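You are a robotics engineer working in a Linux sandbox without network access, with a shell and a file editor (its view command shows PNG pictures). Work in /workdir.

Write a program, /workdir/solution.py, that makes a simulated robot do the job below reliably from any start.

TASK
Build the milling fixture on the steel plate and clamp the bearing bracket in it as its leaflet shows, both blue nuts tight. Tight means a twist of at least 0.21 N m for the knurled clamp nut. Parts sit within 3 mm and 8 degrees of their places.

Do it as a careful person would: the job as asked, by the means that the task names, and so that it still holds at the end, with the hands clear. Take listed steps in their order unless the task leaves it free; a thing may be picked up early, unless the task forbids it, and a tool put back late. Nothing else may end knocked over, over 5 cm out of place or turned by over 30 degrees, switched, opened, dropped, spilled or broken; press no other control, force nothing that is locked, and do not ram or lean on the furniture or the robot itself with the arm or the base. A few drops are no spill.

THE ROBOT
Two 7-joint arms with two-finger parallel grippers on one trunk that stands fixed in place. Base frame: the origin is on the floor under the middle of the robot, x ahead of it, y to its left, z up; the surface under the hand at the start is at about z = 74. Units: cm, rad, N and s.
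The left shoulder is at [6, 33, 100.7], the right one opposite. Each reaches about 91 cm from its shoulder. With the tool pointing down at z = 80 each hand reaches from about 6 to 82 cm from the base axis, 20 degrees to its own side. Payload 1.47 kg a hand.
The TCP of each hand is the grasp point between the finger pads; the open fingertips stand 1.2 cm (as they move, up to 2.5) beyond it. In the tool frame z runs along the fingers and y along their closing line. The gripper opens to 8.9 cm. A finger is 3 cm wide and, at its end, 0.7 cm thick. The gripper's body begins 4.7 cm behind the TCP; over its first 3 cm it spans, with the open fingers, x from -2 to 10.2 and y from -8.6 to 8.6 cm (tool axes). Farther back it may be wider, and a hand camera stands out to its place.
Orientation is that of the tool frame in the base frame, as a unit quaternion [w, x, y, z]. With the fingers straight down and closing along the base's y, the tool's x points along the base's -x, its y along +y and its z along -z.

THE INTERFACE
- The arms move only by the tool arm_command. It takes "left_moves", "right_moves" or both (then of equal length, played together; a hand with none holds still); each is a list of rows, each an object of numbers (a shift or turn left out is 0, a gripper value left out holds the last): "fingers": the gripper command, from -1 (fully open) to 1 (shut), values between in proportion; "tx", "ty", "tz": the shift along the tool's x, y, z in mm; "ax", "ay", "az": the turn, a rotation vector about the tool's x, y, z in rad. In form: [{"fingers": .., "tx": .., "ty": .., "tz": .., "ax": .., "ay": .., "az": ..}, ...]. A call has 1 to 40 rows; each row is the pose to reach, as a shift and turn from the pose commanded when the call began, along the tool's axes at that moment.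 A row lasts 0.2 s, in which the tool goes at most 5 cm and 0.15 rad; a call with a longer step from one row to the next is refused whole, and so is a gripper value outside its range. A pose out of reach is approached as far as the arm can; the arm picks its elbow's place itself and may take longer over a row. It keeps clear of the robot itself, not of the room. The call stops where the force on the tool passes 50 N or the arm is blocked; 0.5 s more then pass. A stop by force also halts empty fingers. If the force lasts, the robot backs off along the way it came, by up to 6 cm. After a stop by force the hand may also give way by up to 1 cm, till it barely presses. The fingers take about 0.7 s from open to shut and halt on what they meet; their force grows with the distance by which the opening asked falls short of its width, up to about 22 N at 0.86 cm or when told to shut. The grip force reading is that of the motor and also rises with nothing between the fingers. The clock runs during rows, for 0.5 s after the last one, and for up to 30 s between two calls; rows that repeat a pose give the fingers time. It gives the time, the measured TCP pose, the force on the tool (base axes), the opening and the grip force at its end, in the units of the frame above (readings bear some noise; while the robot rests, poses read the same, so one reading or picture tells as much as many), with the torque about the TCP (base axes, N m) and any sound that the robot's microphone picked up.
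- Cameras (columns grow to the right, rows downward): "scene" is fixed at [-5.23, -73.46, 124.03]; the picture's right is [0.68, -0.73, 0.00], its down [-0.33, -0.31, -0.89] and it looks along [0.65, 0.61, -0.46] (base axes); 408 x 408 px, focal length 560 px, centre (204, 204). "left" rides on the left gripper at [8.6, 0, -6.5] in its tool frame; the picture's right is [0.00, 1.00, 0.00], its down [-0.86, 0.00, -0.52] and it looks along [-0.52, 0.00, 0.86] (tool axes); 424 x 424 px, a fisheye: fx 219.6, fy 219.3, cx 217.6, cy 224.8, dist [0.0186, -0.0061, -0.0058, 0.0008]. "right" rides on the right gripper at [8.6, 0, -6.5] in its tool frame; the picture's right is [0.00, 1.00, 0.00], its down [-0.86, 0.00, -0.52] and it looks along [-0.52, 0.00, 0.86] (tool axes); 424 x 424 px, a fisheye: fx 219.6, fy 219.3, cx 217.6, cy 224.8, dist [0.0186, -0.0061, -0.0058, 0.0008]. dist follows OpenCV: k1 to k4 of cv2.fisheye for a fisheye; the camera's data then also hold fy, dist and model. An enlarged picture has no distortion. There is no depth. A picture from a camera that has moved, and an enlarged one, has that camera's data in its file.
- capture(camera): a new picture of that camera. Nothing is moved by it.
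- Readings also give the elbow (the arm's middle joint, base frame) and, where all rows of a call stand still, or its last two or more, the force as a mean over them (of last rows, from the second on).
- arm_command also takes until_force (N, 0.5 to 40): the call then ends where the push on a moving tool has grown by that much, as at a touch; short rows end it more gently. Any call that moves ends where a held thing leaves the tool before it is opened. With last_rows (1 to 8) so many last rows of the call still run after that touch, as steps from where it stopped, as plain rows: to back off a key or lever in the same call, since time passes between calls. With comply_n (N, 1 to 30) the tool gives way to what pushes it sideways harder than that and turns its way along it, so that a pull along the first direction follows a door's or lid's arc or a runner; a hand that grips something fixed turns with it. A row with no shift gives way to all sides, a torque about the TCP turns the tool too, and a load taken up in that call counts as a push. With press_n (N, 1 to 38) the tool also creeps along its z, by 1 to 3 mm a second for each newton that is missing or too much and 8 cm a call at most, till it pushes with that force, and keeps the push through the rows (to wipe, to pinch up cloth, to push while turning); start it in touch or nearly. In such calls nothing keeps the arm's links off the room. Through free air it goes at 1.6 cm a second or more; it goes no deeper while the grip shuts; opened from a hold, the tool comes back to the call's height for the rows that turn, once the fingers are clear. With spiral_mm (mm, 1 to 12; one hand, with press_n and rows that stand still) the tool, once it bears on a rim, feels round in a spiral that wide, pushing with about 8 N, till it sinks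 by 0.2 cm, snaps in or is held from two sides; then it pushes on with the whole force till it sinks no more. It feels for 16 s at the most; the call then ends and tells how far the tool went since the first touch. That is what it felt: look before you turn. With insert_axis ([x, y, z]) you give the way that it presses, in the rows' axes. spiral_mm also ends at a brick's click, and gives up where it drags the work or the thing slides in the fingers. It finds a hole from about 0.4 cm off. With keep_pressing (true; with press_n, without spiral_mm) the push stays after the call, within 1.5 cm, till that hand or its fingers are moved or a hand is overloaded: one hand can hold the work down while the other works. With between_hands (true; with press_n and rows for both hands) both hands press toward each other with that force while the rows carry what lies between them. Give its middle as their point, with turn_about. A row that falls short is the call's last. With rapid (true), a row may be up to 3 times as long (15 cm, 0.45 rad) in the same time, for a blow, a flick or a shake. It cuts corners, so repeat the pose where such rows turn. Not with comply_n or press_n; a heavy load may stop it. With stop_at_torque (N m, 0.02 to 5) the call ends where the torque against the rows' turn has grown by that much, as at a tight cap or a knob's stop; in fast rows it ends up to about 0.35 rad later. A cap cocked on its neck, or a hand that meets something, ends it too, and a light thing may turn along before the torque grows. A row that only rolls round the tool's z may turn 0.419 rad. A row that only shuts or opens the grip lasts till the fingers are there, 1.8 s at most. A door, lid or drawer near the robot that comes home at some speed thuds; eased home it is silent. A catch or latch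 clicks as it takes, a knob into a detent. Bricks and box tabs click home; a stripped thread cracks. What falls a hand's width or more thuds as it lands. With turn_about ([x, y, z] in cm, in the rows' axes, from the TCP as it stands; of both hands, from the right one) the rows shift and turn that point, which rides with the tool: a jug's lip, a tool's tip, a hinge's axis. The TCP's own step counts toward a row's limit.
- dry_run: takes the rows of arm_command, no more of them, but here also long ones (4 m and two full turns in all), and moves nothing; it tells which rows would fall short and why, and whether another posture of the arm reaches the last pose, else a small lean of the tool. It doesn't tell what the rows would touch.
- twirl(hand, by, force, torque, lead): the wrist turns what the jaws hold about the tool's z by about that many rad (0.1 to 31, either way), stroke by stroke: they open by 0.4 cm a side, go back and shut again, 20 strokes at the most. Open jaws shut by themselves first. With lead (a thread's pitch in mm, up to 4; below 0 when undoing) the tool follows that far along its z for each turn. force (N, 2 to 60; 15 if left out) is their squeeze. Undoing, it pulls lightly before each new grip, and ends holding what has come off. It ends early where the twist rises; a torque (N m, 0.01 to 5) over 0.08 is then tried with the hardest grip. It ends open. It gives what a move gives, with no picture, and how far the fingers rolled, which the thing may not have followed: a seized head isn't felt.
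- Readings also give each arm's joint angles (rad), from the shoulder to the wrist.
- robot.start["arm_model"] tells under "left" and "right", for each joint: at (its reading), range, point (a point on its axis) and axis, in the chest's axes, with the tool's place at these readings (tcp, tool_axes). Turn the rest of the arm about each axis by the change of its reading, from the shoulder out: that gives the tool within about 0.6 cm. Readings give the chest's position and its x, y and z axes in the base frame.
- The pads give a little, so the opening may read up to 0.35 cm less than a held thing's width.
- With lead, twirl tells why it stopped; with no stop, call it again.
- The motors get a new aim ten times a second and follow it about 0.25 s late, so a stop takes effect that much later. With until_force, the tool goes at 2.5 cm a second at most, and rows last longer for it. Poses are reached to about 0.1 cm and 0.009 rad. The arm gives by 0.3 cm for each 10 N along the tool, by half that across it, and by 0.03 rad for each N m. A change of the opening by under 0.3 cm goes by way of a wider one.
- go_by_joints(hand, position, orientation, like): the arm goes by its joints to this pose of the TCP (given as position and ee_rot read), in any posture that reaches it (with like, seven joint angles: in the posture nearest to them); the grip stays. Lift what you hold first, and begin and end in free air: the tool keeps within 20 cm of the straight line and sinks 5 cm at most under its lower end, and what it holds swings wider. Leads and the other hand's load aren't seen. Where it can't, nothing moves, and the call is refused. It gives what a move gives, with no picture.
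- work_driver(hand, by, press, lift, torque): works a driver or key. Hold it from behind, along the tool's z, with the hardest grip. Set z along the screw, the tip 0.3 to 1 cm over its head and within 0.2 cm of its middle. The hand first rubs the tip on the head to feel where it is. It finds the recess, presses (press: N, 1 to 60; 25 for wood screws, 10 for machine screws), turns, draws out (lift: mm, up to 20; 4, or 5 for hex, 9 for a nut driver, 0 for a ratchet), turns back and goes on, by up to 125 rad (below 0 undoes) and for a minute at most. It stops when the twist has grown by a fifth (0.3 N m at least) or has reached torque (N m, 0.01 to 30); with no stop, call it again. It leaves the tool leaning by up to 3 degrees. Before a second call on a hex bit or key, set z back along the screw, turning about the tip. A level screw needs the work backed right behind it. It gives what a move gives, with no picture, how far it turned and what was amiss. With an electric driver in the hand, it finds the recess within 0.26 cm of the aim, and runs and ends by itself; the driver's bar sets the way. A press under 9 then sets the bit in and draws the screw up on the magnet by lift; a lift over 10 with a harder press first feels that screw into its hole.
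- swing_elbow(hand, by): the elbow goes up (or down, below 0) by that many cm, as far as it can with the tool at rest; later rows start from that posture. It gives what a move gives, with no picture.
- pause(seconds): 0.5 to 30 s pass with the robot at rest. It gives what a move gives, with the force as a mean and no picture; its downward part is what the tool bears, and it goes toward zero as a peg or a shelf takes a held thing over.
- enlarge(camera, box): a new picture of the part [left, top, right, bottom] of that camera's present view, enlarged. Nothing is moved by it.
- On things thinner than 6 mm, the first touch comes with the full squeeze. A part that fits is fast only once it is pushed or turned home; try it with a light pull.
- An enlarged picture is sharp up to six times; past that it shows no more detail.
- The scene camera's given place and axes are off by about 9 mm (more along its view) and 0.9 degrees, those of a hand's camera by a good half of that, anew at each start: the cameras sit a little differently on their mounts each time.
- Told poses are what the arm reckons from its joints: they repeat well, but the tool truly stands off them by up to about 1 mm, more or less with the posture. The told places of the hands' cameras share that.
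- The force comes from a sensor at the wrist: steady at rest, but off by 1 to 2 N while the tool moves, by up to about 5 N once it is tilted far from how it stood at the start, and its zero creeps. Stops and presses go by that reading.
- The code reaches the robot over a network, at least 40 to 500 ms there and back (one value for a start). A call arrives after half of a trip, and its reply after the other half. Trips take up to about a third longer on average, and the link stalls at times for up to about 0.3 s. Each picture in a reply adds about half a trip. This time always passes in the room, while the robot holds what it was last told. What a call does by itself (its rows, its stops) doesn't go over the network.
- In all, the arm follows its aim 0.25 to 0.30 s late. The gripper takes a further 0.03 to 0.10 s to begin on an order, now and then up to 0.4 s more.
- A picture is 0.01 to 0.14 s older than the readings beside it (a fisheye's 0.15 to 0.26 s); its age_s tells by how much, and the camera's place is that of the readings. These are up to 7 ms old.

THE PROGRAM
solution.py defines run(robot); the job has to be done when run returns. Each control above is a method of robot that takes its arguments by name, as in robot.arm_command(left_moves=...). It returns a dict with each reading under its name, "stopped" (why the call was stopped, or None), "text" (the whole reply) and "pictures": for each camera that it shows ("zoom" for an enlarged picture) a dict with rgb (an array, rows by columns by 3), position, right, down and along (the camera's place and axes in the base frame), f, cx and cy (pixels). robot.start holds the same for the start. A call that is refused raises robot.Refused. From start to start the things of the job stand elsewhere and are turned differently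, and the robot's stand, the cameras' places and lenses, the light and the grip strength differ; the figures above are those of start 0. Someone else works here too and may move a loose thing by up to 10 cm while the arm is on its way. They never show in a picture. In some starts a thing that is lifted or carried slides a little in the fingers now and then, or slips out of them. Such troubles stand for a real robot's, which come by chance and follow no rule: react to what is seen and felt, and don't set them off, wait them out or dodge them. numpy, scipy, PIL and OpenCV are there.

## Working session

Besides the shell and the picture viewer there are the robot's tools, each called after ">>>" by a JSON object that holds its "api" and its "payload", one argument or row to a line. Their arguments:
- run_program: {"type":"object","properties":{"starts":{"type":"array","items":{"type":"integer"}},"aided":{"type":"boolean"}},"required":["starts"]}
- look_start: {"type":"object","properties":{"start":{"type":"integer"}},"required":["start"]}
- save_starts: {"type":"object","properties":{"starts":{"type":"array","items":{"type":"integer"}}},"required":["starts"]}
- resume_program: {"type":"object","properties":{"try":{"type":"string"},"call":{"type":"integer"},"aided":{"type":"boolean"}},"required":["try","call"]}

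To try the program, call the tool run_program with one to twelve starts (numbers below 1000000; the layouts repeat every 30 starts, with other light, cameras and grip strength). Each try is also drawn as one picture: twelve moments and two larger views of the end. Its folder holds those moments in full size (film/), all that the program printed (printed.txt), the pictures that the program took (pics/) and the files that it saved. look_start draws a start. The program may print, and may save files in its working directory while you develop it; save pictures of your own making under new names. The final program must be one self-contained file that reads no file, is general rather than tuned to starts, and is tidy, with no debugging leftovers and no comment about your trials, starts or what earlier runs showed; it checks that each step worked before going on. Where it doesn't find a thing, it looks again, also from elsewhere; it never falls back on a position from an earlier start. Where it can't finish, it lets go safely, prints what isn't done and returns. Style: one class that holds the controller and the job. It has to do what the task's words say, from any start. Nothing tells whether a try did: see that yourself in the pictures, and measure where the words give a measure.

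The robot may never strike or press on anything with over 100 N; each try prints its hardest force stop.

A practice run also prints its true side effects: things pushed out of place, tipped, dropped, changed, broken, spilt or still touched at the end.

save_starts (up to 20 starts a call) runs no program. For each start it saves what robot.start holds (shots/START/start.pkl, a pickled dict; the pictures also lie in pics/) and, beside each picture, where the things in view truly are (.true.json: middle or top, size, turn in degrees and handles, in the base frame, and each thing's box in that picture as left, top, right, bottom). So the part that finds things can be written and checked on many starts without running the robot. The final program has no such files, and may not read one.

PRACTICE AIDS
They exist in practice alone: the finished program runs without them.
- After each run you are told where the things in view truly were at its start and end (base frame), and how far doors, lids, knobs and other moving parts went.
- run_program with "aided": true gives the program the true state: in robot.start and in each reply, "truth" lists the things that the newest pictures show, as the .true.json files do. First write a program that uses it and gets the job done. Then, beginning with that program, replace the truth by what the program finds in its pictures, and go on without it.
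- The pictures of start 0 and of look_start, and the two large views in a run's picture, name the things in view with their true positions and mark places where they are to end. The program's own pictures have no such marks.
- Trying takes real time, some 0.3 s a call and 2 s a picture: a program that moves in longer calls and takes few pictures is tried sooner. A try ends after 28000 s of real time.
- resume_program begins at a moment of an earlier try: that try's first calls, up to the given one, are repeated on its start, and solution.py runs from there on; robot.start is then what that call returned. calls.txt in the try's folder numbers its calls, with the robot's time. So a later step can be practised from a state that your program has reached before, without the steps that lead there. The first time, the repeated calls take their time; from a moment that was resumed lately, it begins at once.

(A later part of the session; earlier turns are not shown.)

>>> {"api": "run_program", "payload": {
  "starts": [420,422,426,428,430,433,435,438,441,444,447,449],
  "aided": false
}}

```text
start 420: the program ran to its end; ended at 1644 s after 904 calls; force stops 0; side effects: none; picture: runs/025_start420/film.png
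truly, at the start (base frame, cm): rest pad middle [51.7, 5.2, 76.1], turned -72.0 degrees; rest pad middle [44.3, 10.4, 76.1], turned -47.0 degrees; rest pad middle [60.3, 26.5, 75.3], turned 18.0 degrees; locating pin middle [75.6, 11.8, 74.7], turned -90.0 degrees; locating pin middle [49.3, 0.7, 76.9], turned -32.0 degrees; heel post middle [72.2, 27.4, 76.2], turned -82.0 degrees; heel post middle [39.1, 2.5, 76.2], turned -123.0 degrees; bearing bracket middle [42.7, -39.3, 76.5], turned -170.0 degrees; clamping strap middle [40.7, -26.1, 75.1], turned -81.0 degrees; thick washer middle [55.0, -26.0, 75.9], turned -90.0 degrees; clamping strap middle [60.6, -37.9, 75.4], turned -170.0 degrees; thick washer middle [55.0, -31.5, 75.9], turned -90.0 degrees; knurled clamp nut middle [49.3, -23.3, 75.7], turned 111.0 degrees; knurled clamp nut middle [43.8, -10.9, 75.7], turned 163.0 degrees; fixture plate middle [62.0, -8.0, 78.3], turned -90.0 degrees; fixture kit board middle [57.0, -8.0, 75.2], turned -90.0 degrees
truly, at the end (base frame, cm): rest pad middle [60.3, -4.0, 76.9], turned -21.0 degrees; rest pad middle [63.8, -4.0, 76.9], turned -42.0 degrees; rest pad middle [62.1, -12.0, 76.9], turned -17.0 degrees; locating pin middle [60.2, -6.7, 77.7], turned -36.0 degrees; locating pin middle [63.9, -9.1, 77.7], turned -37.0 degrees; heel post middle [62.0, -18.5, 77.8], turned -155.0 degrees; heel post middle [62.0, 2.6, 77.7], turned -137.0 degrees; bearing bracket middle [62.0, -7.9, 79.9], turned -89.0 degrees; clamping strap middle [62.1, -15.6, 79.8], turned -91.0 degrees; thick washer middle [62.1, -15.4, 80.7], turned -83.0 degrees; clamping strap middle [62.0, -0.2, 79.8], turned 90.0 degrees; thick washer middle [62.1, -0.6, 80.7], turned -61.0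 degrees; knurled clamp nut middle [62.0, -15.4, 81.9], turned 111.0 degrees; knurled clamp nut middle [62.1, -0.6, 81.9], turned 175.0 degrees; fixed jaw middle [66.0, 49.2, 75.1], turned 92.0 degrees; sliding jaw middle [66.0, 42.8, 75.1], turned 92.0 degrees
Trying again: the locating pin slipped out of the fingers.
Trying again: no locating pin was found that a hand can take.
Trying again: no locating pin was found that a hand can take.
Trying again: no locating pin was found that a hand can take.
Trying again: the clamping strap is not as it was.
Trying again: the clamping strap is not as it was.
Twist measured on the nuts (N m): 0.40, 0.33.

start 422: the program ran to its end; ended at 1341 s after 717 calls; force stops 0; side effects: none; picture: runs/025_start422/film.png
truly, at the start (base frame, cm): rest pad middle [44.1, 31.6, 75.3], turned -160.0 degrees; rest pad middle [70.8, 27.9, 76.1], turned 88.0 degrees; rest pad middle [67.4, 12.5, 76.1], turned 11.0 degrees; locating pin middle [70.7, 14.4, 76.9], turned 14.0 degrees; locating pin middle [48.7, 30.6, 76.9], turned -157.0 degrees; heel post middle [51.3, 36.3, 76.2], turned 2.0 degrees; heel post middle [69.8, 18.5, 77.0], turned 143.0 degrees; bearing bracket middle [48.8, 3.7, 76.5], turned 77.0 degrees; clamping strap middle [41.1, -33.8, 75.1], turned 77.0 degrees; thick washer middle [55.0, -21.0, 75.9], turned -90.0 degrees; clamping strap middle [51.4, -34.9, 75.4], turned 108.0 degrees; thick washer middle [55.0, -26.5, 75.9], turned -90.0 degrees; knurled clamp nut middle [61.0, -36.7, 75.7], turned -152.0 degrees; knurled clamp nut middle [45.1, -10.0, 75.7], turned 147.0 degrees; fixed jaw middle [66.0, 89.8, 75.1], turned -92.0 degrees; sliding jaw middle [66.0, 96.2, 75.1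], turned -92.0 degrees
truly, at the end (base frame, cm): rest pad middle [63.8, 1.0, 76.9], turned 170.0 degrees; rest pad middle [60.4, 1.0, 76.9], turned 108.0 degrees; rest pad middle [62.1, -7.0, 76.9], turned 21.0 degrees; locating pin middle [60.2, -1.7, 77.7], turned -54.0 degrees; locating pin middle [63.8, -4.2, 77.7], turned 164.0 degrees; heel post middle [62.1, 7.6, 77.8], turned -58.0 degrees; heel post middle [62.0, -13.6, 77.8], turned 82.0 degrees; bearing bracket middle [62.0, -2.9, 79.9], turned 89.0 degrees; clamping strap middle [62.0, -10.8, 79.8], turned -89.0 degrees; thick washer middle [62.1, 4.4, 80.7], turned -66.0 degrees; clamping strap middle [62.1, 4.8, 79.8], turned 90.0 degrees; thick washer middle [62.0, -10.4, 80.7], turned -69.0 degrees; knurled clamp nut middle [62.0, -10.4, 81.9], turned -115.0 degrees; knurled clamp nut middle [62.1, 4.4, 81.9], turned 160.0 degrees; fixed jaw middle [66.0, 54.2, 75.1], turned 92.0 degrees; sliding jaw middle [66.0, 47.8, 75.1], turned 92.0 degrees
Trying again: the bearing bracket slipped out of the fingers.
Twist measured on the nuts (N m): 0.40, 0.35.

start 426: the program ran to its end; ended at 4367 s after 2394 calls; force stops 0; side effects: fx pad0 on the floor; picture: runs/025_start426/film.png
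truly, at the start (base frame, cm): rest pad middle [49.6, 23.4, 74.9], turned -103.0 degrees; rest pad middle [74.4, 45.7, 75.3], turned 108.0 degrees; rest pad middle [55.7, 32.4, 76.1], turned -113.0 degrees; locating pin middle [62.9, 18.1, 76.9], turned 20.0 degrees; locating pin middle [68.7, 45.8, 76.1], turned 80.0 degrees; heel post middle [79.8, 28.5, 75.8], turned -90.0 degrees; heel post middle [68.5, 41.7, 76.2], turned 3.0 degrees; bearing bracket middle [54.7, 10.6, 76.5], turned 4.0 degrees; clamping strap middle [69.0, -24.5, 75.4], turned 39.0 degrees; thick washer middle [65.0, -11.0, 75.9], turned -90.0 degrees; clamping strap middle [77.3, -21.7, 75.4], turned -53.0 degrees; thick washer middle [65.0, -16.5, 75.9], turned -90.0 degrees; knurled clamp nut middle [51.1, -23.2, 75.0], turned 143.0 degrees; knurled clamp nut middle [61.7, -24.7, 75.7], turned 166.0 degrees; fixture kit board middle [67.0, 7.0, 75.2], turned -90.0 degrees; fixture plate middle [72.0, 7.0, 78.3], turned -90.0 degrees
truly, at the end (base frame, cm): rest pad middle [45.2, 20.3, 1.3], turned -79.0 degrees; rest pad middle [70.3, 11.0, 76.9], turned 115.0 degrees; rest pad middle [73.7, 11.0, 76.9], turned -134.0 degrees; locating pin middle [62.9, 18.1, 76.9], turned 20.0 degrees; locating pin middle [68.7, 45.8, 76.1], turned 80.0 degrees; heel post middle [79.8, 28.5, 75.8], turned -90.0 degrees; heel post middle [68.5, 41.7, 76.2], turned 3.0 degrees; bearing bracket middle [54.7, 10.6, 76.5], turned 4.0 degrees; clamping strap middle [69.0, -24.5, 75.4], turned 39.0 degrees; thick washer middle [65.0, -11.0, 75.9], turned -90.0 degrees; clamping strap middle [77.3, -21.7, 75.4], turned -53.0 degrees; thick washer middle [65.0, -16.5, 75.9], turned -90.0 degrees; knurled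 clamp nut middle [51.1, -23.2, 75.0], turned 143.0 degrees; knurled clamp nut middle [61.7, -24.7, 75.7], turned 166.0 degrees; sliding jaw middle [76.0, 57.8, 75.1], turned 92.0 degrees; fixed jaw middle [76.0, 64.2, 75.1], turned 92.0 degrees
Trying again: the rest pad slipped out of the fingers.
Trying again: no rest pad was found that a hand can take.
Trying again: no rest pad was found that a hand can take.
Trying again: no rest pad was found that a hand can take.
Trying again: no rest pad was found that a hand can take.
Trying again: no rest pad was found that a hand can take.
Trying again: no rest pad was found that a hand can take.
Trying again: no rest pad was found that a hand can take.
Trying again: no rest pad was found that a hand can take.
Trying again: no rest pad was found that a hand can take.
Trying again: no rest pad was found that a hand can take.
Trying again: no rest pad was found that a hand can take.
Trying again: no rest pad was found that a hand can take.
Trying again: no rest pad was found that a hand can take.
Trying again: no rest pad was found that a hand can take.
Trying again: no rest pad was found that a hand can take.
Trying again: no rest pad was found that a hand can take.
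Trying again: no rest pad was found that a hand can take.
Trying again: no rest pad was found that a hand can take.
Trying again: no rest pad was found that a hand can take.
Stopping: a rest pad could not be put in its place.
Not done: 1 x rest pad not in place.
Not done: 2 x locating pin not in place.
Not done: 2 x heel post not in place.
Not done: 1 x bearing bracket not in place.
Not done: 2 x clamping strap not in place.
Not done: 2 x thick washer not in place.
Not done: 2 x clamp nut not in place.
Twist measured on the nuts (N m): none.
Not done: not both nuts are tight.

start 428: the program ran to its end; ended at 1043 s after 655 calls; force stops 0; side effects: none; picture: runs/025_start428/film.png
truly, at the start (base frame, cm): rest pad middle [52.6, 24.7, 76.1], turned -77.0 degrees; rest pad middle [45.7, 15.2, 75.3], turned 128.0 degrees; rest pad middle [79.2, 27.5, 75.3], turned -95.0 degrees; locating pin middle [75.0, 38.0, 76.1], turned 1.0 degrees; locating pin middle [75.0, 32.4, 76.9], turned -45.0 degrees; heel post middle [67.5, 41.0, 76.2], turned -40.0 degrees; heel post middle [74.9, 24.5, 77.0], turned -23.0 degrees; bearing bracket middle [54.4, 6.5, 76.5], turned -77.0 degrees; clamping strap middle [68.0, -31.1, 75.4], turned -37.0 degrees; thick washer middle [60.0, -16.0, 75.9], turned -90.0 degrees; clamping strap middle [48.0, -20.0, 75.4], turned 0.0 degrees; thick washer middle [60.0, -21.5, 75.9], turned -90.0 degrees; knurled clamp nut middle [46.1, 5.3, 75.3], turned -96.0 degrees; knurled clamp nut middle [48.2, -7.9, 75.7], turned -143.0 degrees; fixture kit board middle [62.0, 2.0, 75.2], turned -90.0 degrees; fixture plate middle [67.0, 2.0, 78.3], turned -90.0 degrees
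truly, at the end (base frame, cm): rest pad middle [68.7, 5.9, 76.9], turned -82.0 degrees; rest pad middle [65.3, 5.9, 76.9], turned 178.0 degrees; rest pad middle [67.0, -2.1, 76.9], turned -151.0 degrees; locating pin middle [65.2, 3.1, 77.7], turned -85.0 degrees; locating pin middle [68.8, 0.7, 77.7], turned -70.0 degrees; heel post middle [67.1, 12.6, 77.7], turned -104.0 degrees; heel post middle [67.0, -8.7, 77.8], turned -94.0 degrees; bearing bracket middle [67.0, 1.9, 79.9], turned -90.0 degrees; clamping strap middle [67.0, -5.8, 79.8], turned -90.0 degrees; thick washer middle [67.0, 9.4, 80.7], turned -65.0 degrees; clamping strap middle [67.1, 9.8, 79.8], turned 90.0 degrees; thick washer middle [66.9, -5.4, 80.7], turned -83.0 degrees; knurled clamp nut middle [67.0, -5.4, 81.9], turned 127.0 degrees; knurled clamp nut middle [67.0, 9.4, 81.9], turned -98.0 degrees; fixed jaw middle [71.0, 59.2, 75.1], turned 92.0 degrees; sliding jaw middle [71.0, 52.8, 75.1], turned 92.0 degrees
Trying again: the bearing bracket slipped out of the fingers.
Twist measured on the nuts (N m): 0.32, 0.32.

start 430: the program ran to its end; ended at 1392 s after 810 calls; force stops 0; side effects: none; picture: runs/025_start430/film.png
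truly, at the start (base frame, cm): rest pad middle [81.6, -11.6, 76.1], turned 88.0 degrees; rest pad middle [53.7, -8.9, 76.1], turned 119.0 degrees; rest pad middle [52.5, 13.4, 76.1], turned -178.0 degrees; locating pin middle [70.8, 2.2, 75.6], turned -7.0 degrees; locating pin middle [58.7, 7.0, 76.9], turned -16.0 degrees; heel post middle [58.7, 17.7, 77.0], turned -174.0 degrees; heel post middle [57.2, -12.0, 77.0], turned -92.0 degrees; bearing bracket middle [57.6, -0.7, 76.5], turned 169.0 degrees; clamping strap middle [62.6, -43.1, 75.4], turned 86.0 degrees; thick washer middle [65.0, -31.0, 75.9], turned -90.0 degrees; clamping strap middle [79.7, -36.6, 75.4], turned 58.0 degrees; thick washer middle [65.0, -36.5, 75.9], turned -90.0 degrees; knurled clamp nut middle [56.4, -20.8, 75.7], turned -139.0 degrees; knurled clamp nut middle [74.3, -48.4, 75.3], turned 140.0 degrees
truly, at the end (base frame, cm): rest pad middle [71.7, -17.1, 76.9], turned 128.0 degrees; rest pad middle [73.4, -9.1, 76.9], turned 69.0 degrees; rest pad middle [70.0, -9.1, 76.9], turned 159.0 degrees; locating pin middle [69.9, -11.9, 77.7], turned 75.0 degrees; locating pin middle [73.5, -14.3, 77.7], turned -16.0 degrees; heel post middle [71.7, -23.7, 77.8], turned -153.0 degrees; heel post middle [71.7, -2.5, 77.7], turned -25.0 degrees; bearing bracket middle [71.7, -13.2, 79.9], turned 90.0 degrees; clamping strap middle [71.8, -5.5, 79.8], turned 90.0 degrees; thick washer middle [71.7, -5.8, 80.7], turned -66.0 degrees; clamping strap middle [71.7, -20.9, 79.8], turned -90.0 degrees; thick washer middle [71.6, -20.5, 80.7], turned -80.0 degrees; knurled clamp nut middle [71.7, -5.7, 81.9], turned -112.0 degrees; knurled clamp nut middle [71.7, -20.5, 81.9], turned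 -116.0 degrees; fixed jaw middle [76.0, 44.2, 75.1], turned 92.0 degrees; sliding jaw middle [76.0, 37.8, 75.1], turned 92.0 degrees
Twist measured on the nuts (N m): 0.36, 0.34.

start 433: the program ran to its end; ended at 1130 s after 665 calls; force stops 0; side effects: none; picture: runs/025_start433/film.png
truly, at the start (base frame, cm): rest pad middle [49.9, 32.2, 75.3], turned 51.0 degrees; rest pad middle [49.9, 4.1, 76.1], turned 94.0 degrees; rest pad middle [62.7, 33.4, 75.3], turned -18.0 degrees; locating pin middle [73.3, 20.5, 76.9], turned -105.0 degrees; locating pin middle [80.3, 21.3, 74.7], turned 90.0 degrees; heel post middle [73.1, 17.1, 77.0], turned 81.0 degrees; heel post middle [57.1, 31.9, 75.2], turned -9.0 degrees; bearing bracket middle [50.0, 17.2, 76.5], turned 102.0 degrees; clamping strap middle [65.4, -22.3, 75.4], turned 116.0 degrees; thick washer middle [60.0, -21.0, 75.9], turned -90.0 degrees; clamping strap middle [68.3, -34.1, 75.4], turned -64.0 degrees; thick washer middle [60.0, -26.5, 75.9], turned -90.0 degrees; knurled clamp nut middle [51.8, -9.4, 75.7], turned -76.0 degrees; knurled clamp nut middle [56.3, -4.2, 75.7], turned 77.0 degrees; fixture kit board middle [62.0, -3.0, 75.2], turned -90.0 degrees; fixture plate middle [67.0, -3.0, 78.3], turned -90.0 degrees
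truly, at the end (base frame, cm): rest pad middle [65.4, 0.9, 76.9], turned 71.0 degrees; rest pad middle [67.1, -7.0, 76.9], turned 109.0 degrees; rest pad middle [68.8, 0.9, 76.9], turned -63.0 degrees; locating pin middle [68.9, -4.3, 77.7], turned -59.0 degrees; locating pin middle [65.3, -1.8, 77.7], turned -170.0 degrees; heel post middle [67.1, 7.6, 77.8], turned 18.0 degrees; heel post middle [67.1, -13.7, 77.8], turned 86.0 degrees; bearing bracket middle [67.1, -3.1, 79.9], turned 89.0 degrees; clamping strap middle [67.1, -10.8, 79.8], turned -90.0 degrees; thick washer middle [67.1, 4.3, 80.7], turned -71.0 degrees; clamping strap middle [67.2, 4.7, 79.8], turned 91.0 degrees; thick washer middle [67.0, -10.5, 80.7], turned -69.0 degrees; knurled clamp nut middle [67.1, 4.3, 81.9], turned -63.0 degrees; knurled clamp nut middle [67.1, -10.4, 81.9], turned 67.0 degrees; fixed jaw middle [71.0, 54.2, 75.1], turned 92.0 degrees; sliding jaw middle [71.0, 47.8, 75.1], turned 92.0 degrees
Twist measured on the nuts (N m): 0.40, 0.36.

start 435: the program ran to its end; ended at 1315 s after 705 calls; force stops 0; side effects: none; picture: runs/025_start435/film.png
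truly, at the start (base frame, cm): rest pad middle [48.8, 21.9, 76.1], turned 158.0 degrees; rest pad middle [60.5, 37.9, 75.3], turned 139.0 degrees; rest pad middle [39.6, 0.6, 74.9], turned -104.0 degrees; locating pin middle [69.3, 28.2, 76.9], turned -103.0 degrees; locating pin middle [75.0, 18.7, 74.7], turned 82.0 degrees; heel post middle [48.1, 38.1, 76.2], turned 30.0 degrees; heel post middle [66.3, 36.9, 76.2], turned -11.0 degrees; bearing bracket middle [43.9, 11.3, 76.5], turned -21.0 degrees; clamping strap middle [69.8, -31.3, 75.4], turned -5.0 degrees; thick washer middle [55.0, -16.0, 75.9], turned -90.0 degrees; clamping strap middle [41.9, -12.6, 75.4], turned -127.0 degrees; thick washer middle [55.0, -21.5, 75.9], turned -90.0 degrees; knurled clamp nut middle [44.1, -28.6, 75.7], turned -127.0 degrees; knurled clamp nut middle [51.2, -28.2, 75.7], turned -173.0 degrees; fixture plate middle [62.0, 2.0, 78.3], turned -90.0 degrees; fixture kit board middle [57.0, 2.0, 75.2], turned -90.0 degrees
truly, at the end (base frame, cm): rest pad middle [60.2, 6.0, 76.9], turned 164.0 degrees; rest pad middle [63.7, 6.0, 76.9], turned 118.0 degrees; rest pad middle [62.0, -2.0, 76.9], turned -162.0 degrees; locating pin middle [63.8, 0.8, 77.7], turned -134.0 degrees; locating pin middle [60.2, 3.2, 77.7], turned 31.0 degrees; heel post middle [62.0, -8.6, 77.8], turned -43.0 degrees; heel post middle [62.0, 12.6, 77.8], turned -72.0 degrees; bearing bracket middle [62.0, 2.1, 79.9], turned -90.0 degrees; clamping strap middle [62.0, 9.7, 79.8], turned 90.0 degrees; thick washer middle [61.9, -5.3, 80.7], turned -78.0 degrees; clamping strap middle [62.0, -5.7, 79.8], turned -89.0 degrees; thick washer middle [62.0, 9.4, 80.7], turned -50.0 degrees;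 knurled clamp nut middle [62.0, -5.4, 81.9], turned -100.0 degrees; knurled clamp nut middle [62.0, 9.4, 81.9], turned -170.0 degrees; fixed jaw middle [66.0, 59.2, 75.1], turned 92.0 degrees; sliding jaw middle [66.0, 52.8, 75.1], turned 92.0 degrees
Twist measured on the nuts (N m): 0.42, 0.35.

start 438: the program ran to its end; ended at 1452 s after 755 calls; force stops 0; side effects: none; picture: runs/025_start438/film.png
truly, at the start (base frame, cm): rest pad middle [38.2, 16.9, 75.3], turned -169.0 degrees; rest pad middle [66.0, 37.4, 75.3], turned -119.0 degrees; rest pad middle [71.7, 14.0, 76.1], turned 59.0 degrees; locating pin middle [58.0, 38.6, 76.1], turned 104.0 degrees; locating pin middle [39.1, 9.1, 76.1], turned -106.0 degrees; heel post middle [66.4, 41.2, 76.2], turned 162.0 degrees; heel post middle [51.3, 6.3, 77.0], turned -135.0 degrees; bearing bracket middle [43.3, 31.1, 76.5], turned -106.0 degrees; clamping strap middle [39.4, -1.9, 74.6], turned -77.0 degrees; thick washer middle [55.0, -16.0, 75.9], turned -90.0 degrees; clamping strap middle [66.2, -32.1, 75.3], turned 156.0 degrees; thick washer middle [55.0, -21.5, 75.9], turned -90.0 degrees; knurled clamp nut middle [48.5, -12.2, 75.7], turned -114.0 degrees; knurled clamp nut middle [42.9, -21.8, 75.7], turned -115.0 degrees; fixture kit board middle [57.0, 2.0, 75.2], turned -90.0 degrees; fixture plate middle [62.0, 2.0, 78.3], turned -90.0 degrees
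truly, at the end (base frame, cm): rest pad middle [62.2, -2.0, 76.9], turned 29.0 degrees; rest pad middle [60.6, 5.9, 76.9], turned -159.0 degrees; rest pad middle [63.9, 5.9, 76.9], turned 18.0 degrees; locating pin middle [60.4, 3.2, 77.7], turned -177.0 degrees; locating pin middle [64.1, 0.7, 77.7], turned -122.0 degrees; heel post middle [62.2, -8.7, 77.7], turned 46.0 degrees; heel post middle [62.2, 12.5, 77.7], turned -168.0 degrees; bearing bracket middle [62.3, 2.0, 79.9], turned -90.0 degrees; clamping strap middle [62.2, 9.7, 79.8], turned 91.0 degrees; thick washer middle [62.1, -5.5, 80.7], turned -77.0 degrees; clamping strap middle [62.2, -5.8, 79.8], turned -89.0 degrees; thick washer middle [62.2, 9.3, 80.7], turned -42.0 degrees; knurled clamp nut middle [62.2, 9.3, 81.9], turned -90.0 degrees; knurled clamp nut middle [62.2, -5.5, 81.9], turned -68.0 degrees; fixed jaw middle [66.0, 59.2, 75.1], turned 92.0 degrees; sliding jaw middle [66.0, 52.8, 75.1], turned 92.0 degrees
Trying again: the clamp nut slipped out of the fingers.
Twist measured on the nuts (N m): 0.39, 0.34.

start 441: the program ran to its end; ended at 1382 s after 829 calls; force stops 0; side effects: none; picture: runs/025_start441/film.png
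truly, at the start (base frame, cm): rest pad middle [74.0, 22.6, 76.1], turned -28.0 degrees; rest pad middle [61.5, 28.5, 76.1], turned 78.0 degrees; rest pad middle [63.8, 44.9, 75.3], turned -36.0 degrees; locating pin middle [59.3, 24.0, 76.9], turned 28.0 degrees; locating pin middle [55.6, 18.5, 76.1], turned 53.0 degrees; heel post middle [85.4, 26.3, 77.0], turned -29.0 degrees; heel post middle [74.3, 45.1, 76.2], turned -125.0 degrees; bearing bracket middle [58.1, 3.3, 76.5], turned 38.0 degrees; clamping strap middle [74.1, -20.4, 75.4], turned -96.0 degrees; thick washer middle [70.0, -11.0, 75.9], turned -90.0 degrees; clamping strap middle [58.8, -8.9, 75.4], turned -102.0 degrees; thick washer middle [70.0, -16.5, 75.9], turned -90.0 degrees; knurled clamp nut middle [69.1, -21.9, 75.7], turned -150.0 degrees; knurled clamp nut middle [61.7, 16.3, 75.7], turned -71.0 degrees; fixture kit board middle [72.0, 7.0, 75.2], turned -90.0 degrees
truly, at the end (base frame, cm): rest pad middle [75.2, 11.0, 76.9], turned -78.0 degrees; rest pad middle [78.6, 11.0, 76.9], turned 52.0 degrees; rest pad middle [76.9, 3.0, 76.9], turned 154.0 degrees; locating pin middle [75.1, 8.3, 77.7], turned 66.0 degrees; locating pin middle [78.7, 5.8, 77.7], turned 47.0 degrees; heel post middle [76.9, -3.6, 77.8], turned -16.0 degrees; heel post middle [76.9, 17.7, 77.8], turned 169.0 degrees; bearing bracket middle [76.9, 7.1, 79.9], turned 89.0 degrees; clamping strap middle [76.9, -0.7, 79.8], turned -90.0 degrees; thick washer middle [76.9, 14.4, 80.7], turned -70.0 degrees; clamping strap middle [76.9, 14.9, 79.8], turned 90.0 degrees; thick washer middle [76.8, -0.4, 80.7], turned -77.0 degrees; knurled clamp nut middle [76.9, -0.4, 81.9], turned -125.0 degrees; knurled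 clamp nut middle [76.9, 14.4, 81.9], turned -69.0 degrees; sliding jaw middle [81.0, 57.8, 75.1], turned 92.0 degrees; fixed jaw middle [81.0, 64.2, 75.1], turned 92.0 degrees
Trying again: the arm cannot take the clamping strap that way.
Twist measured on the nuts (N m): 0.33, 0.31.

start 444: the program ran to its end; ended at 1316 s after 732 calls; force stops 0; side effects: none; picture: runs/025_start444/film.png
truly, at the start (base frame, cm): rest pad middle [52.8, 10.0, 76.1], turned 155.0 degrees; rest pad middle [48.6, 8.6, 75.3], turned 127.0 degrees; rest pad middle [75.8, 36.5, 75.3], turned -31.0 degrees; locating pin middle [69.8, 38.3, 76.1], turned -98.0 degrees; locating pin middle [82.7, 12.2, 76.1], turned -111.0 degrees; heel post middle [51.5, 19.4, 76.2], turned -48.0 degrees; heel post middle [64.1, 38.3, 76.2], turned -95.0 degrees; bearing bracket middle [57.2, -1.2, 76.5], turned -36.0 degrees; clamping strap middle [81.2, -17.5, 75.4], turned 80.0 degrees; thick washer middle [65.0, -16.0, 75.9], turned -90.0 degrees; clamping strap middle [71.2, -31.2, 75.4], turned 87.0 degrees; thick washer middle [65.0, -21.5, 75.9], turned -90.0 degrees; knurled clamp nut middle [64.7, -25.5, 75.7], turned 107.0 degrees; knurled clamp nut middle [51.0, -15.1, 75.0], turned -155.0 degrees; fixture kit board middle [67.0, 2.0, 75.2], turned -90.0 degrees; sliding jaw middle [76.0, 52.8, 75.1], turned 92.0 degrees
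truly, at the end (base frame, cm): rest pad middle [70.4, 6.0, 76.9], turned -159.0 degrees; rest pad middle [73.8, 6.0, 76.9], turned 137.0 degrees; rest pad middle [72.1, -2.0, 76.9], turned -36.0 degrees; locating pin middle [73.9, 0.8, 77.7], turned -124.0 degrees; locating pin middle [70.3, 3.2, 77.7], turned 171.0 degrees; heel post middle [72.1, 12.6, 77.7], turned -93.0 degrees; heel post middle [72.1, -8.6, 77.8], turned -155.0 degrees; bearing bracket middle [72.2, 2.0, 79.9], turned -90.0 degrees; clamping strap middle [72.1, -5.8, 79.8], turned -89.0 degrees; thick washer middle [72.1, 9.4, 80.7], turned -72.0 degrees; clamping strap middle [72.2, 9.7, 79.8], turned 90.0 degrees; thick washer middle [72.1, -5.4, 80.7], turned -126.0 degrees; knurled clamp nut middle [72.1, -5.4, 81.9], turned 147.0 degrees; knurled clamp nut middle [72.1, 9.4, 81.9], turned -157.0 degrees; fixed jaw middle [76.0, 59.2, 75.1], turned 92.0 degrees; sliding jaw middle [76.0, 52.8, 75.1], turned 92.0 degrees
Twist measured on the nuts (N m): 0.35, 0.31.

start 447: the program ran to its end; ended at 1386 s after 854 calls; force stops 0; side effects: none; picture: runs/025_start447/film.png
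truly, at the start (base frame, cm): rest pad middle [56.9, 17.1, 76.1], turned -112.0 degrees; rest pad middle [62.2, 22.7, 76.1], turned 64.0 degrees; rest pad middle [53.9, 30.0, 76.1], turned -68.0 degrees; locating pin middle [53.3, 34.3, 76.9], turned -4.0 degrees; locating pin middle [67.5, 45.1, 74.8], turned 18.0 degrees; heel post middle [74.4, 43.0, 76.2], turned -30.0 degrees; heel post middle [52.4, 37.8, 75.8], turned -90.0 degrees; bearing bracket middle [50.0, 14.9, 76.5], turned -92.0 degrees; clamping strap middle [50.1, 3.7, 75.4], turned 12.0 degrees; thick washer middle [60.0, -11.0, 75.9], turned -90.0 degrees; clamping strap middle [45.4, -13.1, 75.1], turned 127.0 degrees; thick washer middle [60.0, -16.5, 75.9], turned -90.0 degrees; knurled clamp nut middle [79.4, 2.2, 75.4], turned -88.0 degrees; knurled clamp nut middle [53.2, -3.8, 75.7], turned -111.0 degrees; fixture kit board middle [62.0, 7.0, 75.2], turned -90.0 degrees; sliding jaw middle [71.0, 57.8, 75.1], turned 92.0 degrees
truly, at the end (base frame, cm): rest pad middle [68.7, 11.1, 76.9], turned -117.0 degrees; rest pad middle [67.0, 3.1, 76.9], turned 99.0 degrees; rest pad middle [65.2, 11.1, 76.9], turned -63.0 degrees; locating pin middle [68.8, 5.9, 77.7], turned -34.0 degrees; locating pin middle [65.2, 8.3, 77.7], turned -65.0 degrees; heel post middle [67.0, 17.7, 77.7], turned -104.0 degrees; heel post middle [67.0, -3.5, 77.8], turned 97.0 degrees; bearing bracket middle [67.0, 7.1, 79.9], turned -90.0 degrees; clamping strap middle [67.1, 14.9, 79.8], turned 90.0 degrees; thick washer middle [67.0, 14.5, 80.7], turned -60.0 degrees; clamping strap middle [67.0, -0.6, 79.8], turned -90.0 degrees; thick washer middle [66.9, -0.3, 80.7], turned -83.0 degrees; knurled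 clamp nut middle [66.9, -0.3, 81.9], turned -110.0 degrees; knurled clamp nut middle [67.0, 14.5, 81.9], turned -86.0 degrees; sliding jaw middle [71.0, 57.8, 75.1], turned 92.0 degrees; fixed jaw middle [71.0, 64.2, 75.1], turned 92.0 degrees
Twist measured on the nuts (N m): 0.44, 0.36.

start 449: the program ran to its end; ended at 1420 s after 744 calls; force stops 0; side effects: none; picture: runs/025_start449/film.png
truly, at the start (base frame, cm): rest pad middle [41.5, 7.3, 75.3], turned 57.0 degrees; rest pad middle [48.5, -22.1, 76.1], turned -92.0 degrees; rest pad middle [42.4, -20.6, 76.1], turned 15.0 degrees; locating pin middle [44.6, -1.2, 76.9], turned 5.0 degrees; locating pin middle [69.5, 14.1, 75.5], turned -90.0 degrees; heel post middle [64.4, 2.6, 77.0], turned 145.0 degrees; heel post middle [75.3, 10.5, 75.0], turned -91.0 degrees; bearing bracket middle [48.5, -13.0, 76.5], turned -86.0 degrees; clamping strap middle [64.8, -32.0, 75.4], turned 0.0 degrees; thick washer middle [55.0, -31.0, 75.9], turned -90.0 degrees; clamping strap middle [61.8, -38.9, 75.4], turned 101.0 degrees; thick washer middle [55.0, -36.5, 75.9], turned -90.0 degrees; knurled clamp nut middle [44.8, -27.1, 75.7], turned 167.0 degrees; knurled clamp nut middle [48.3, -42.9, 75.7], turned -5.0 degrees; fixture kit board middle [57.0, -13.0, 75.2], turned -90.0 degrees; fixture plate middle [62.0, -13.0, 78.3], turned -90.0 degrees
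truly, at the end (base frame, cm): rest pad middle [60.3, -9.0, 76.9], turned 37.0 degrees; rest pad middle [63.7, -9.0, 76.9], turned -127.0 degrees; rest pad middle [62.0, -17.0, 76.9], turned 59.0 degrees; locating pin middle [63.8, -14.2, 77.7], turned -14.0 degrees; locating pin middle [60.2, -11.8, 77.7], turned -16.0 degrees; heel post middle [62.0, -2.4, 77.8], turned 86.0 degrees; heel post middle [62.0, -23.6, 77.7], turned -80.0 degrees; bearing bracket middle [62.0, -13.0, 79.9], turned -90.0 degrees; clamping strap middle [62.0, -5.2, 79.8], turned 90.0 degrees; thick washer middle [62.0, -5.7, 80.7], turned -65.0 degrees; clamping strap middle [62.0, -20.7, 79.8], turned -89.0 degrees; thick washer middle [61.9, -20.5, 80.7], turned -75.0 degrees; knurled clamp nut middle [62.0, -20.4, 81.9], turned -179.0 degrees; knurled clamp nut middle [62.0, -5.6, 81.9], turned 45.0 degrees; fixed jaw middle [66.0, 44.2, 75.1], turned 92.0 degrees; sliding jaw middle [66.0, 37.8, 75.1], turned 92.0 degrees
Twist measured on the nuts (N m): 0.36, 0.35.
```

```bash
cd /workdir; md5sum solution.py runs/025_start426/solution.py; ls runs/025_start426/film; ls runs/025_start426/pics | grep png | sed -n 1,75p | tr '\n' ' '; sed -n 125,215p runs/025_start426/calls.txt | awk '{printf "%s:%s:%s  ", $1,$2,$4}'; cat dev/pm.py
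```

```text
714201e38777b4cd7af43c79c1e0dc57  solution.py
714201e38777b4cd7af43c79c1e0dc57  runs/025_start426/solution.py
00_0s.png
01_84s.png
02_181s.png
03_466s.png
04_799s.png
05_1095s.png
06_1493s.png
07_2045s.png
08_2649s.png
09_3258s.png
10_3808s.png
11_4367s.png
000_left.png 000_right.png 000_scene.png 005_zoom.png 012_zoom.png 015_zoom.png 019_zoom.png 023_zoom.png 031_zoom.png 034_zoom.png 038_zoom.png 042_zoom.png 046_zoom.png 049_zoom.png 053_zoom.png 057_zoom.png 060_zoom.png 069_zoom.png 072_zoom.png 076_zoom.png 080_zoom.png 083_zoom.png 090_zoom.png 093_zoom.png 097_zoom.png 1002_zoom.png 1007_zoom.png 100_zoom.png 1010_zoom.png 1013_zoom.png 1016_zoom.png 1019_zoom.png 1022_zoom.png 1029_zoom.png 1032_zoom.png 1035_zoom.png 1038_zoom.png 1044_zoom.png 1047_zoom.png 1050_zoom.png 1054_zoom.png 1060_zoom.png 1063_zoom.png 1066_zoom.png 1069_zoom.png 1072_zoom.png 1075_zoom.png 1078_zoom.png 107_zoom.png 1081_zoom.png 1084_zoom.png 1087_zoom.png 1090_zoom.png 1093_zoom.png 1096_zoom.png 1099_zoom.png 1104_zoom.png 1108_zoom.png 110_zoom.png 1113_zoom.png 1116_zoom.png 1119_zoom.png 1122_zoom.png 1128_zoom.png 1131_zoom.png 1134_zoom.png 1137_zoom.png 1140_zoom.png 1143_zoom.png 1148_zoom.png 114_zoom.png 1151_zoom.png 1154_zoom.png 1157_zoom.png 1162_zoom.png 125:251.1:arm_command  126:251.6:enlarge  127:264.9:dry_run  128:268.9:arm_command  129:269.4:dry_run  130:273.8:arm_command  131:274.3:enlarge  132:275.2:dry_run  133:277.8:arm_command  134:278.3:enlarge  135:285.7:dry_run  136:289.8:arm_command  137:290.4:dry_run  138:294.6:arm_command  139:295.1:enlarge  140:296.0:dry_run  141:298.6:arm_command  142:299.1:enlarge  143:301.9:dry_run  144:304.8:arm_command  145:305.3:enlarge  146:306.2:dry_run  147:308.8:arm_command  148:309.4:enlarge  149:313.0:dry_run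  150:317.2:arm_command  151:317.8:dry_run  152:322.0:arm_command  153:322.5:enlarge  154:323.3:dry_run  155:326.0:arm_command  156:326.6:enlarge  157:332.3:dry_run  158:335.1:arm_command  159:335.6:enlarge  160:336.6:dry_run  161:339.2:arm_command  162:339.6:enlarge  163:349.1:dry_run  164:352.1:arm_command  165:354.0:arm_command  166:354.5:enlarge  167:356.4:arm_command  168:359.0:arm_command  169:360.4:arm_command  170:362.8:arm_command  171:363.5:dry_run  172:367.0:arm_command  173:367.6:enlarge  174:368.7:enlarge  175:370.7:arm_command  176:375.1:arm_command  177:376.5:arm_command  178:378.6:arm_command  179:379.1:enlarge  180:382.9:dry_run  181:386.6:arm_command  182:387.8:arm_command  183:388.3:enlarge  184:390.0:arm_command  185:392.6:arm_command  186:394.3:arm_command  187:396.5:arm_command  188:397.2:dry_run  189:401.2:arm_command  190:401.6:enlarge  191:402.6:enlarge  192:404.5:arm_command  193:407.5:arm_command  194:409.3:arm_command  195:409.9:dry_run  196:412.4:arm_command  197:412.9:enlarge  198:414.0:enlarge  199:416.1:arm_command  200:419.0:arm_command  201:422.4:arm_command  202:423.9:arm_command  203:425.6:arm_command  204:426.1:enlarge  205:429.4:dry_run  206:434.0:arm_command  207:434.6:dry_run  208:441.8:arm_command  209:443.4:arm_command  210:443.9:enlarge  211:445.8:arm_command  212:448.6:arm_command  213:450.0:arm_command  214:452.5:arm_command  215:453.2:dry_run  import sys,cv2,glob,numpy as np
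# pm.py RUN_startS N N ... -> /tmp/m.png (raw pictures)
t=[]
for n in sys.argv[2:]:
    im=cv2.resize(cv2.imread(glob.glob(f'/workdir/runs/{sys.argv[1]}/pics/{int(n):03d}_*.png')[0]),(400,400)); cv2.putText(im,n,(3,16),0,.6,(0,255,255),2); t.append(im)
while len(t)%4: t.append(0*t[0])
cv2.imwrite('/tmp/m.png',np.vstack([np.hstack(t[i:i+4]) for i in range(0,len(t),4)]))
```

View /workdir/runs/025_start426/film.png

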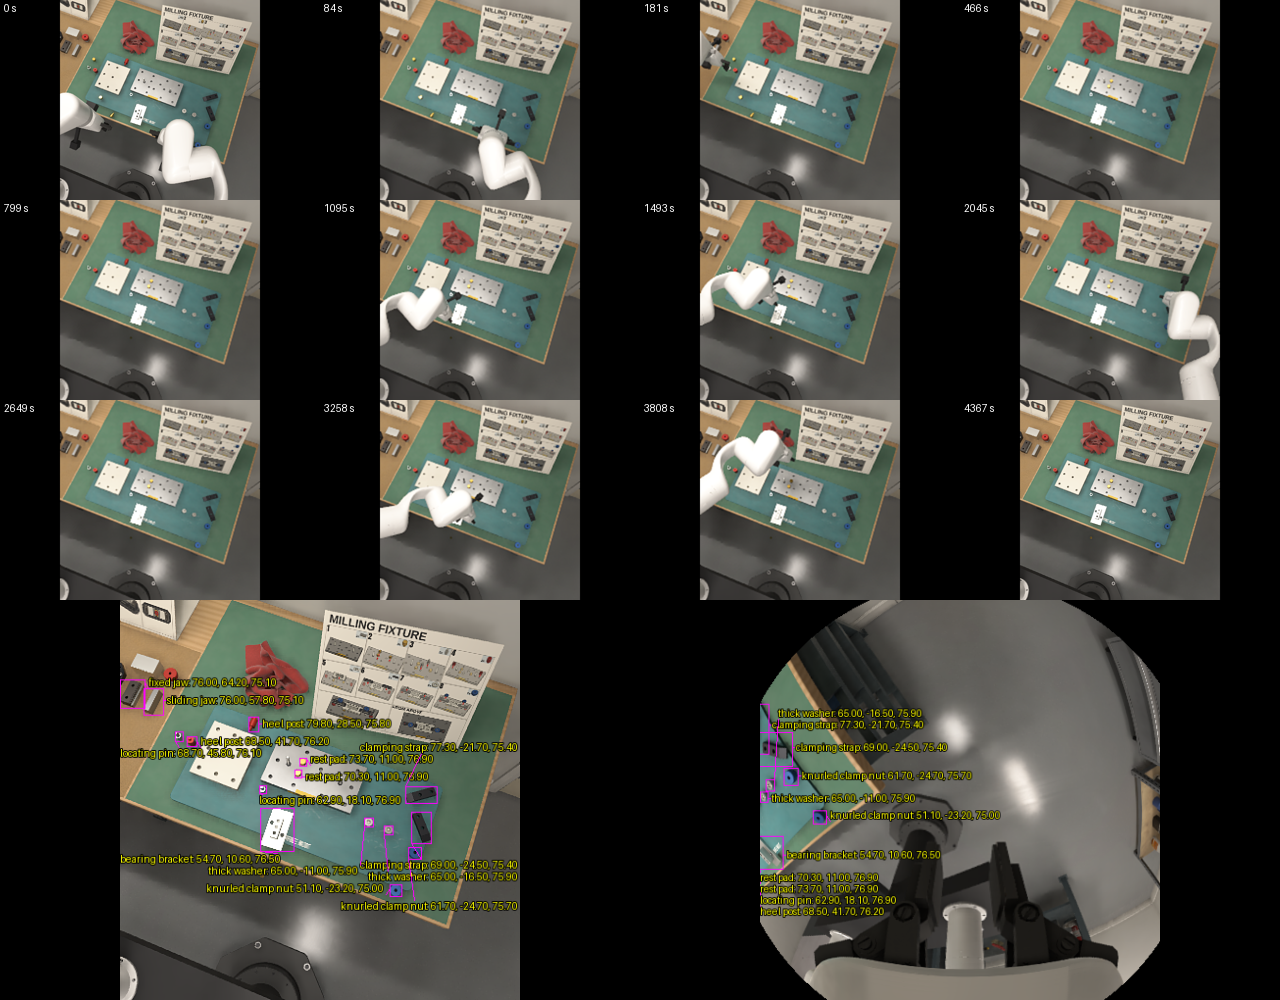

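View /workdir/runs/025_start420/film.png

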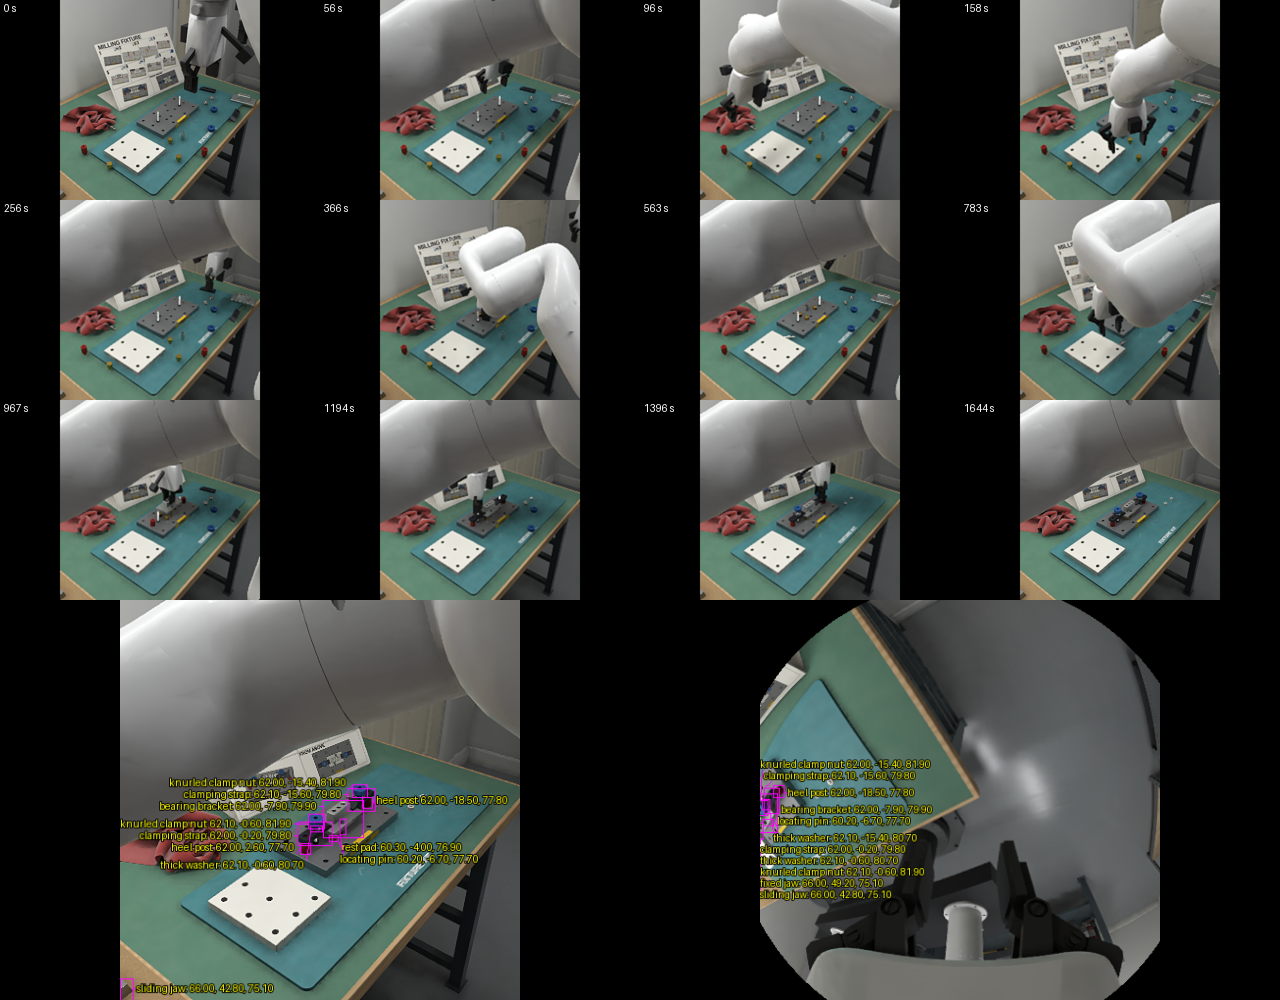

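```bash
cd /workdir; sed -n 208,228p runs/025_start426/calls.txt | awk '{printf "%s:%s:%s  ", $1,$2,$4}'; echo; N=$(sed -n 209,240p runs/025_start426/calls.txt | awk '$4=="enlarge"{print $1}' | head -4 | tr '\n' ' '); echo $N; python3 dev/pm.py 025_start426 $N
```

```text
208:441.8:arm_command  209:443.4:arm_command  210:443.9:enlarge  211:445.8:arm_command  212:448.6:arm_command  213:450.0:arm_command  214:452.5:arm_command  215:453.2:dry_run  216:457.7:arm_command  217:459.2:arm_command  218:459.9:dry_run  219:464.9:arm_command  220:466.3:arm_command  221:467.7:arm_command  222:468.3:dry_run  223:472.4:arm_command  224:473.0:enlarge  225:473.9:dry_run  226:476.5:arm_command  227:477.0:enlarge  228:478.1:dry_run  
210 224 227 230Traceback (most recent call last):
  File "/workdir/dev/pm.py", line 5, in <module>
    im=cv2.resize(cv2.imread(glob.glob(f'/workdir/runs/{sys.argv[1]}/pics/{int(n):03d}_*.png')[0]),(400,400)); cv2.putText(im,n,(3,16),0,.6,(0,255,255),2); t.append(im)
                             ~~~~~~~~~~~~~~~~~~~~~~~~~~~~~~~~~~~~~~~~~~~~~~~~~~~~~~~~~~~~~~~~~^^^
IndexError: list index out of range
```

View /tmp/m.png

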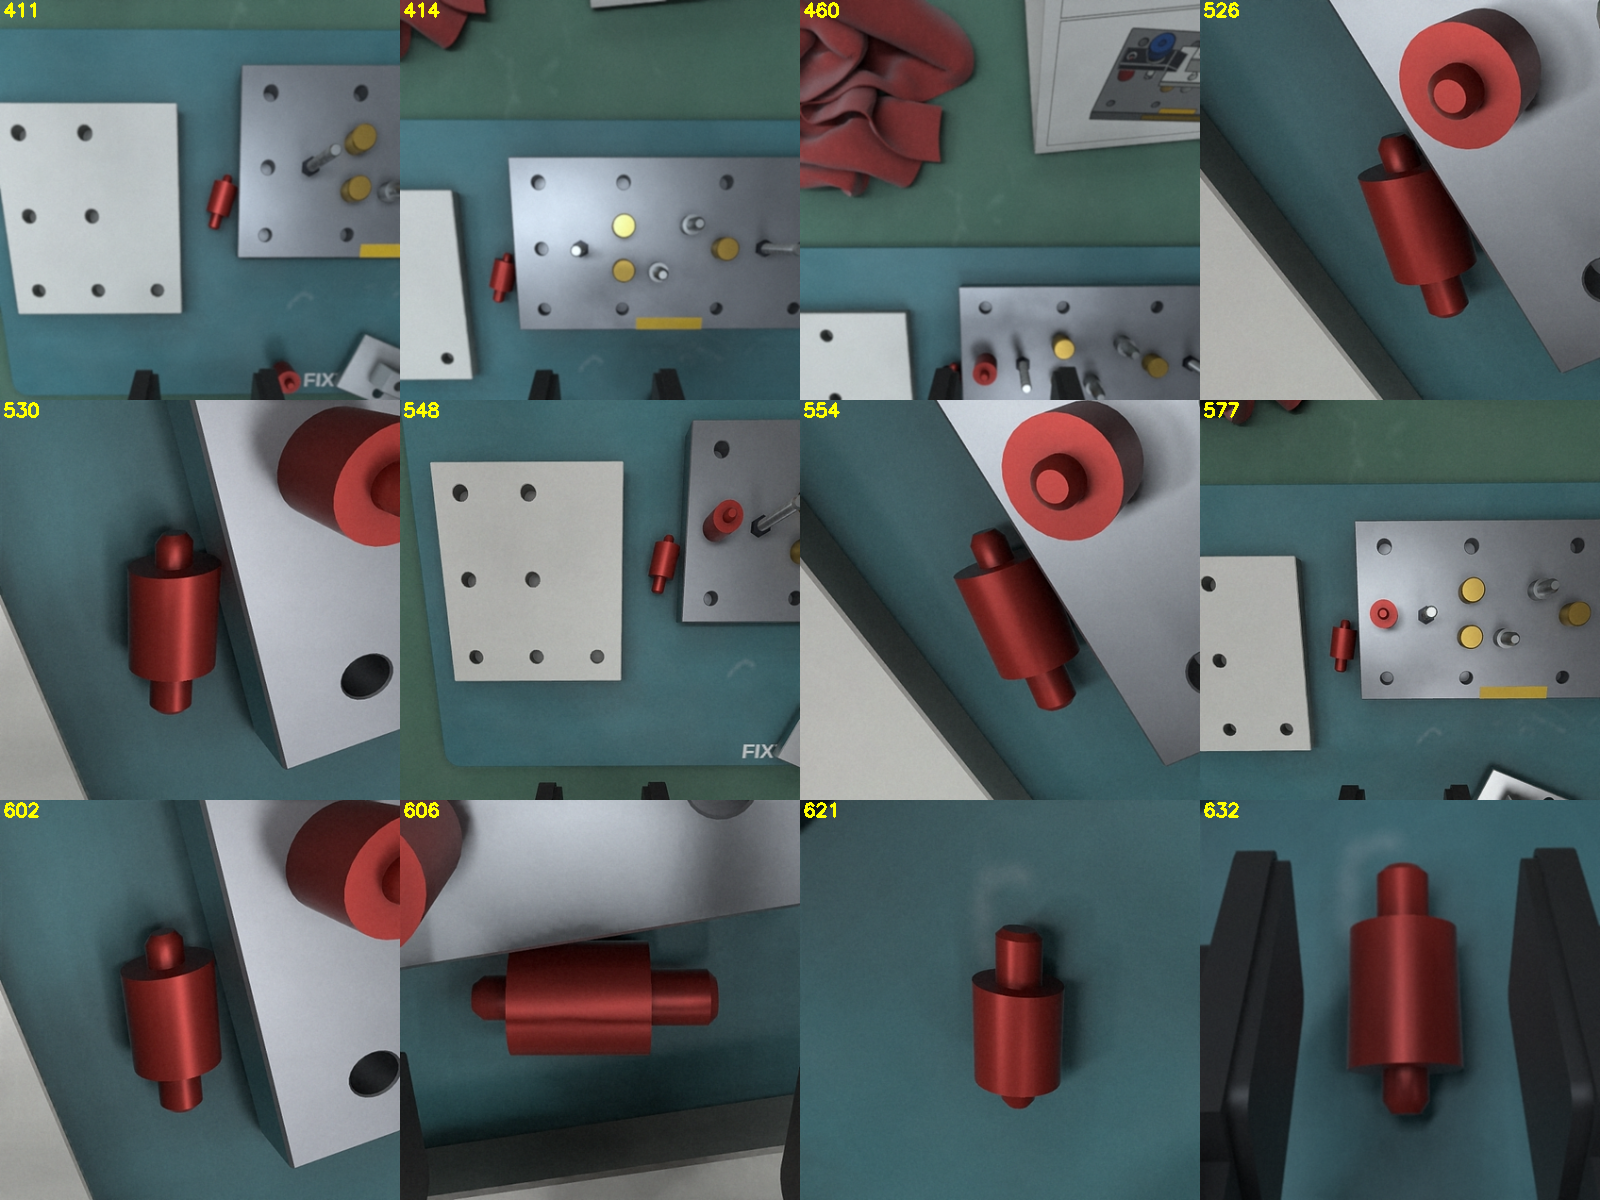

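```bash
cd /workdir; rm -f /tmp/m.png; N=$(ls runs/025_start426/pics | grep 'png$' | cut -d_ -f1 | sort -n | awk '$1+0>=190 && $1+0<=250' | tr '\n' ' '); echo $N; python3 dev/pm.py 025_start426 $(echo $N | cut -d' ' -f1-12)
```

```text
193 196 201 208 209 215 219 227 228 234 235 242 249
```

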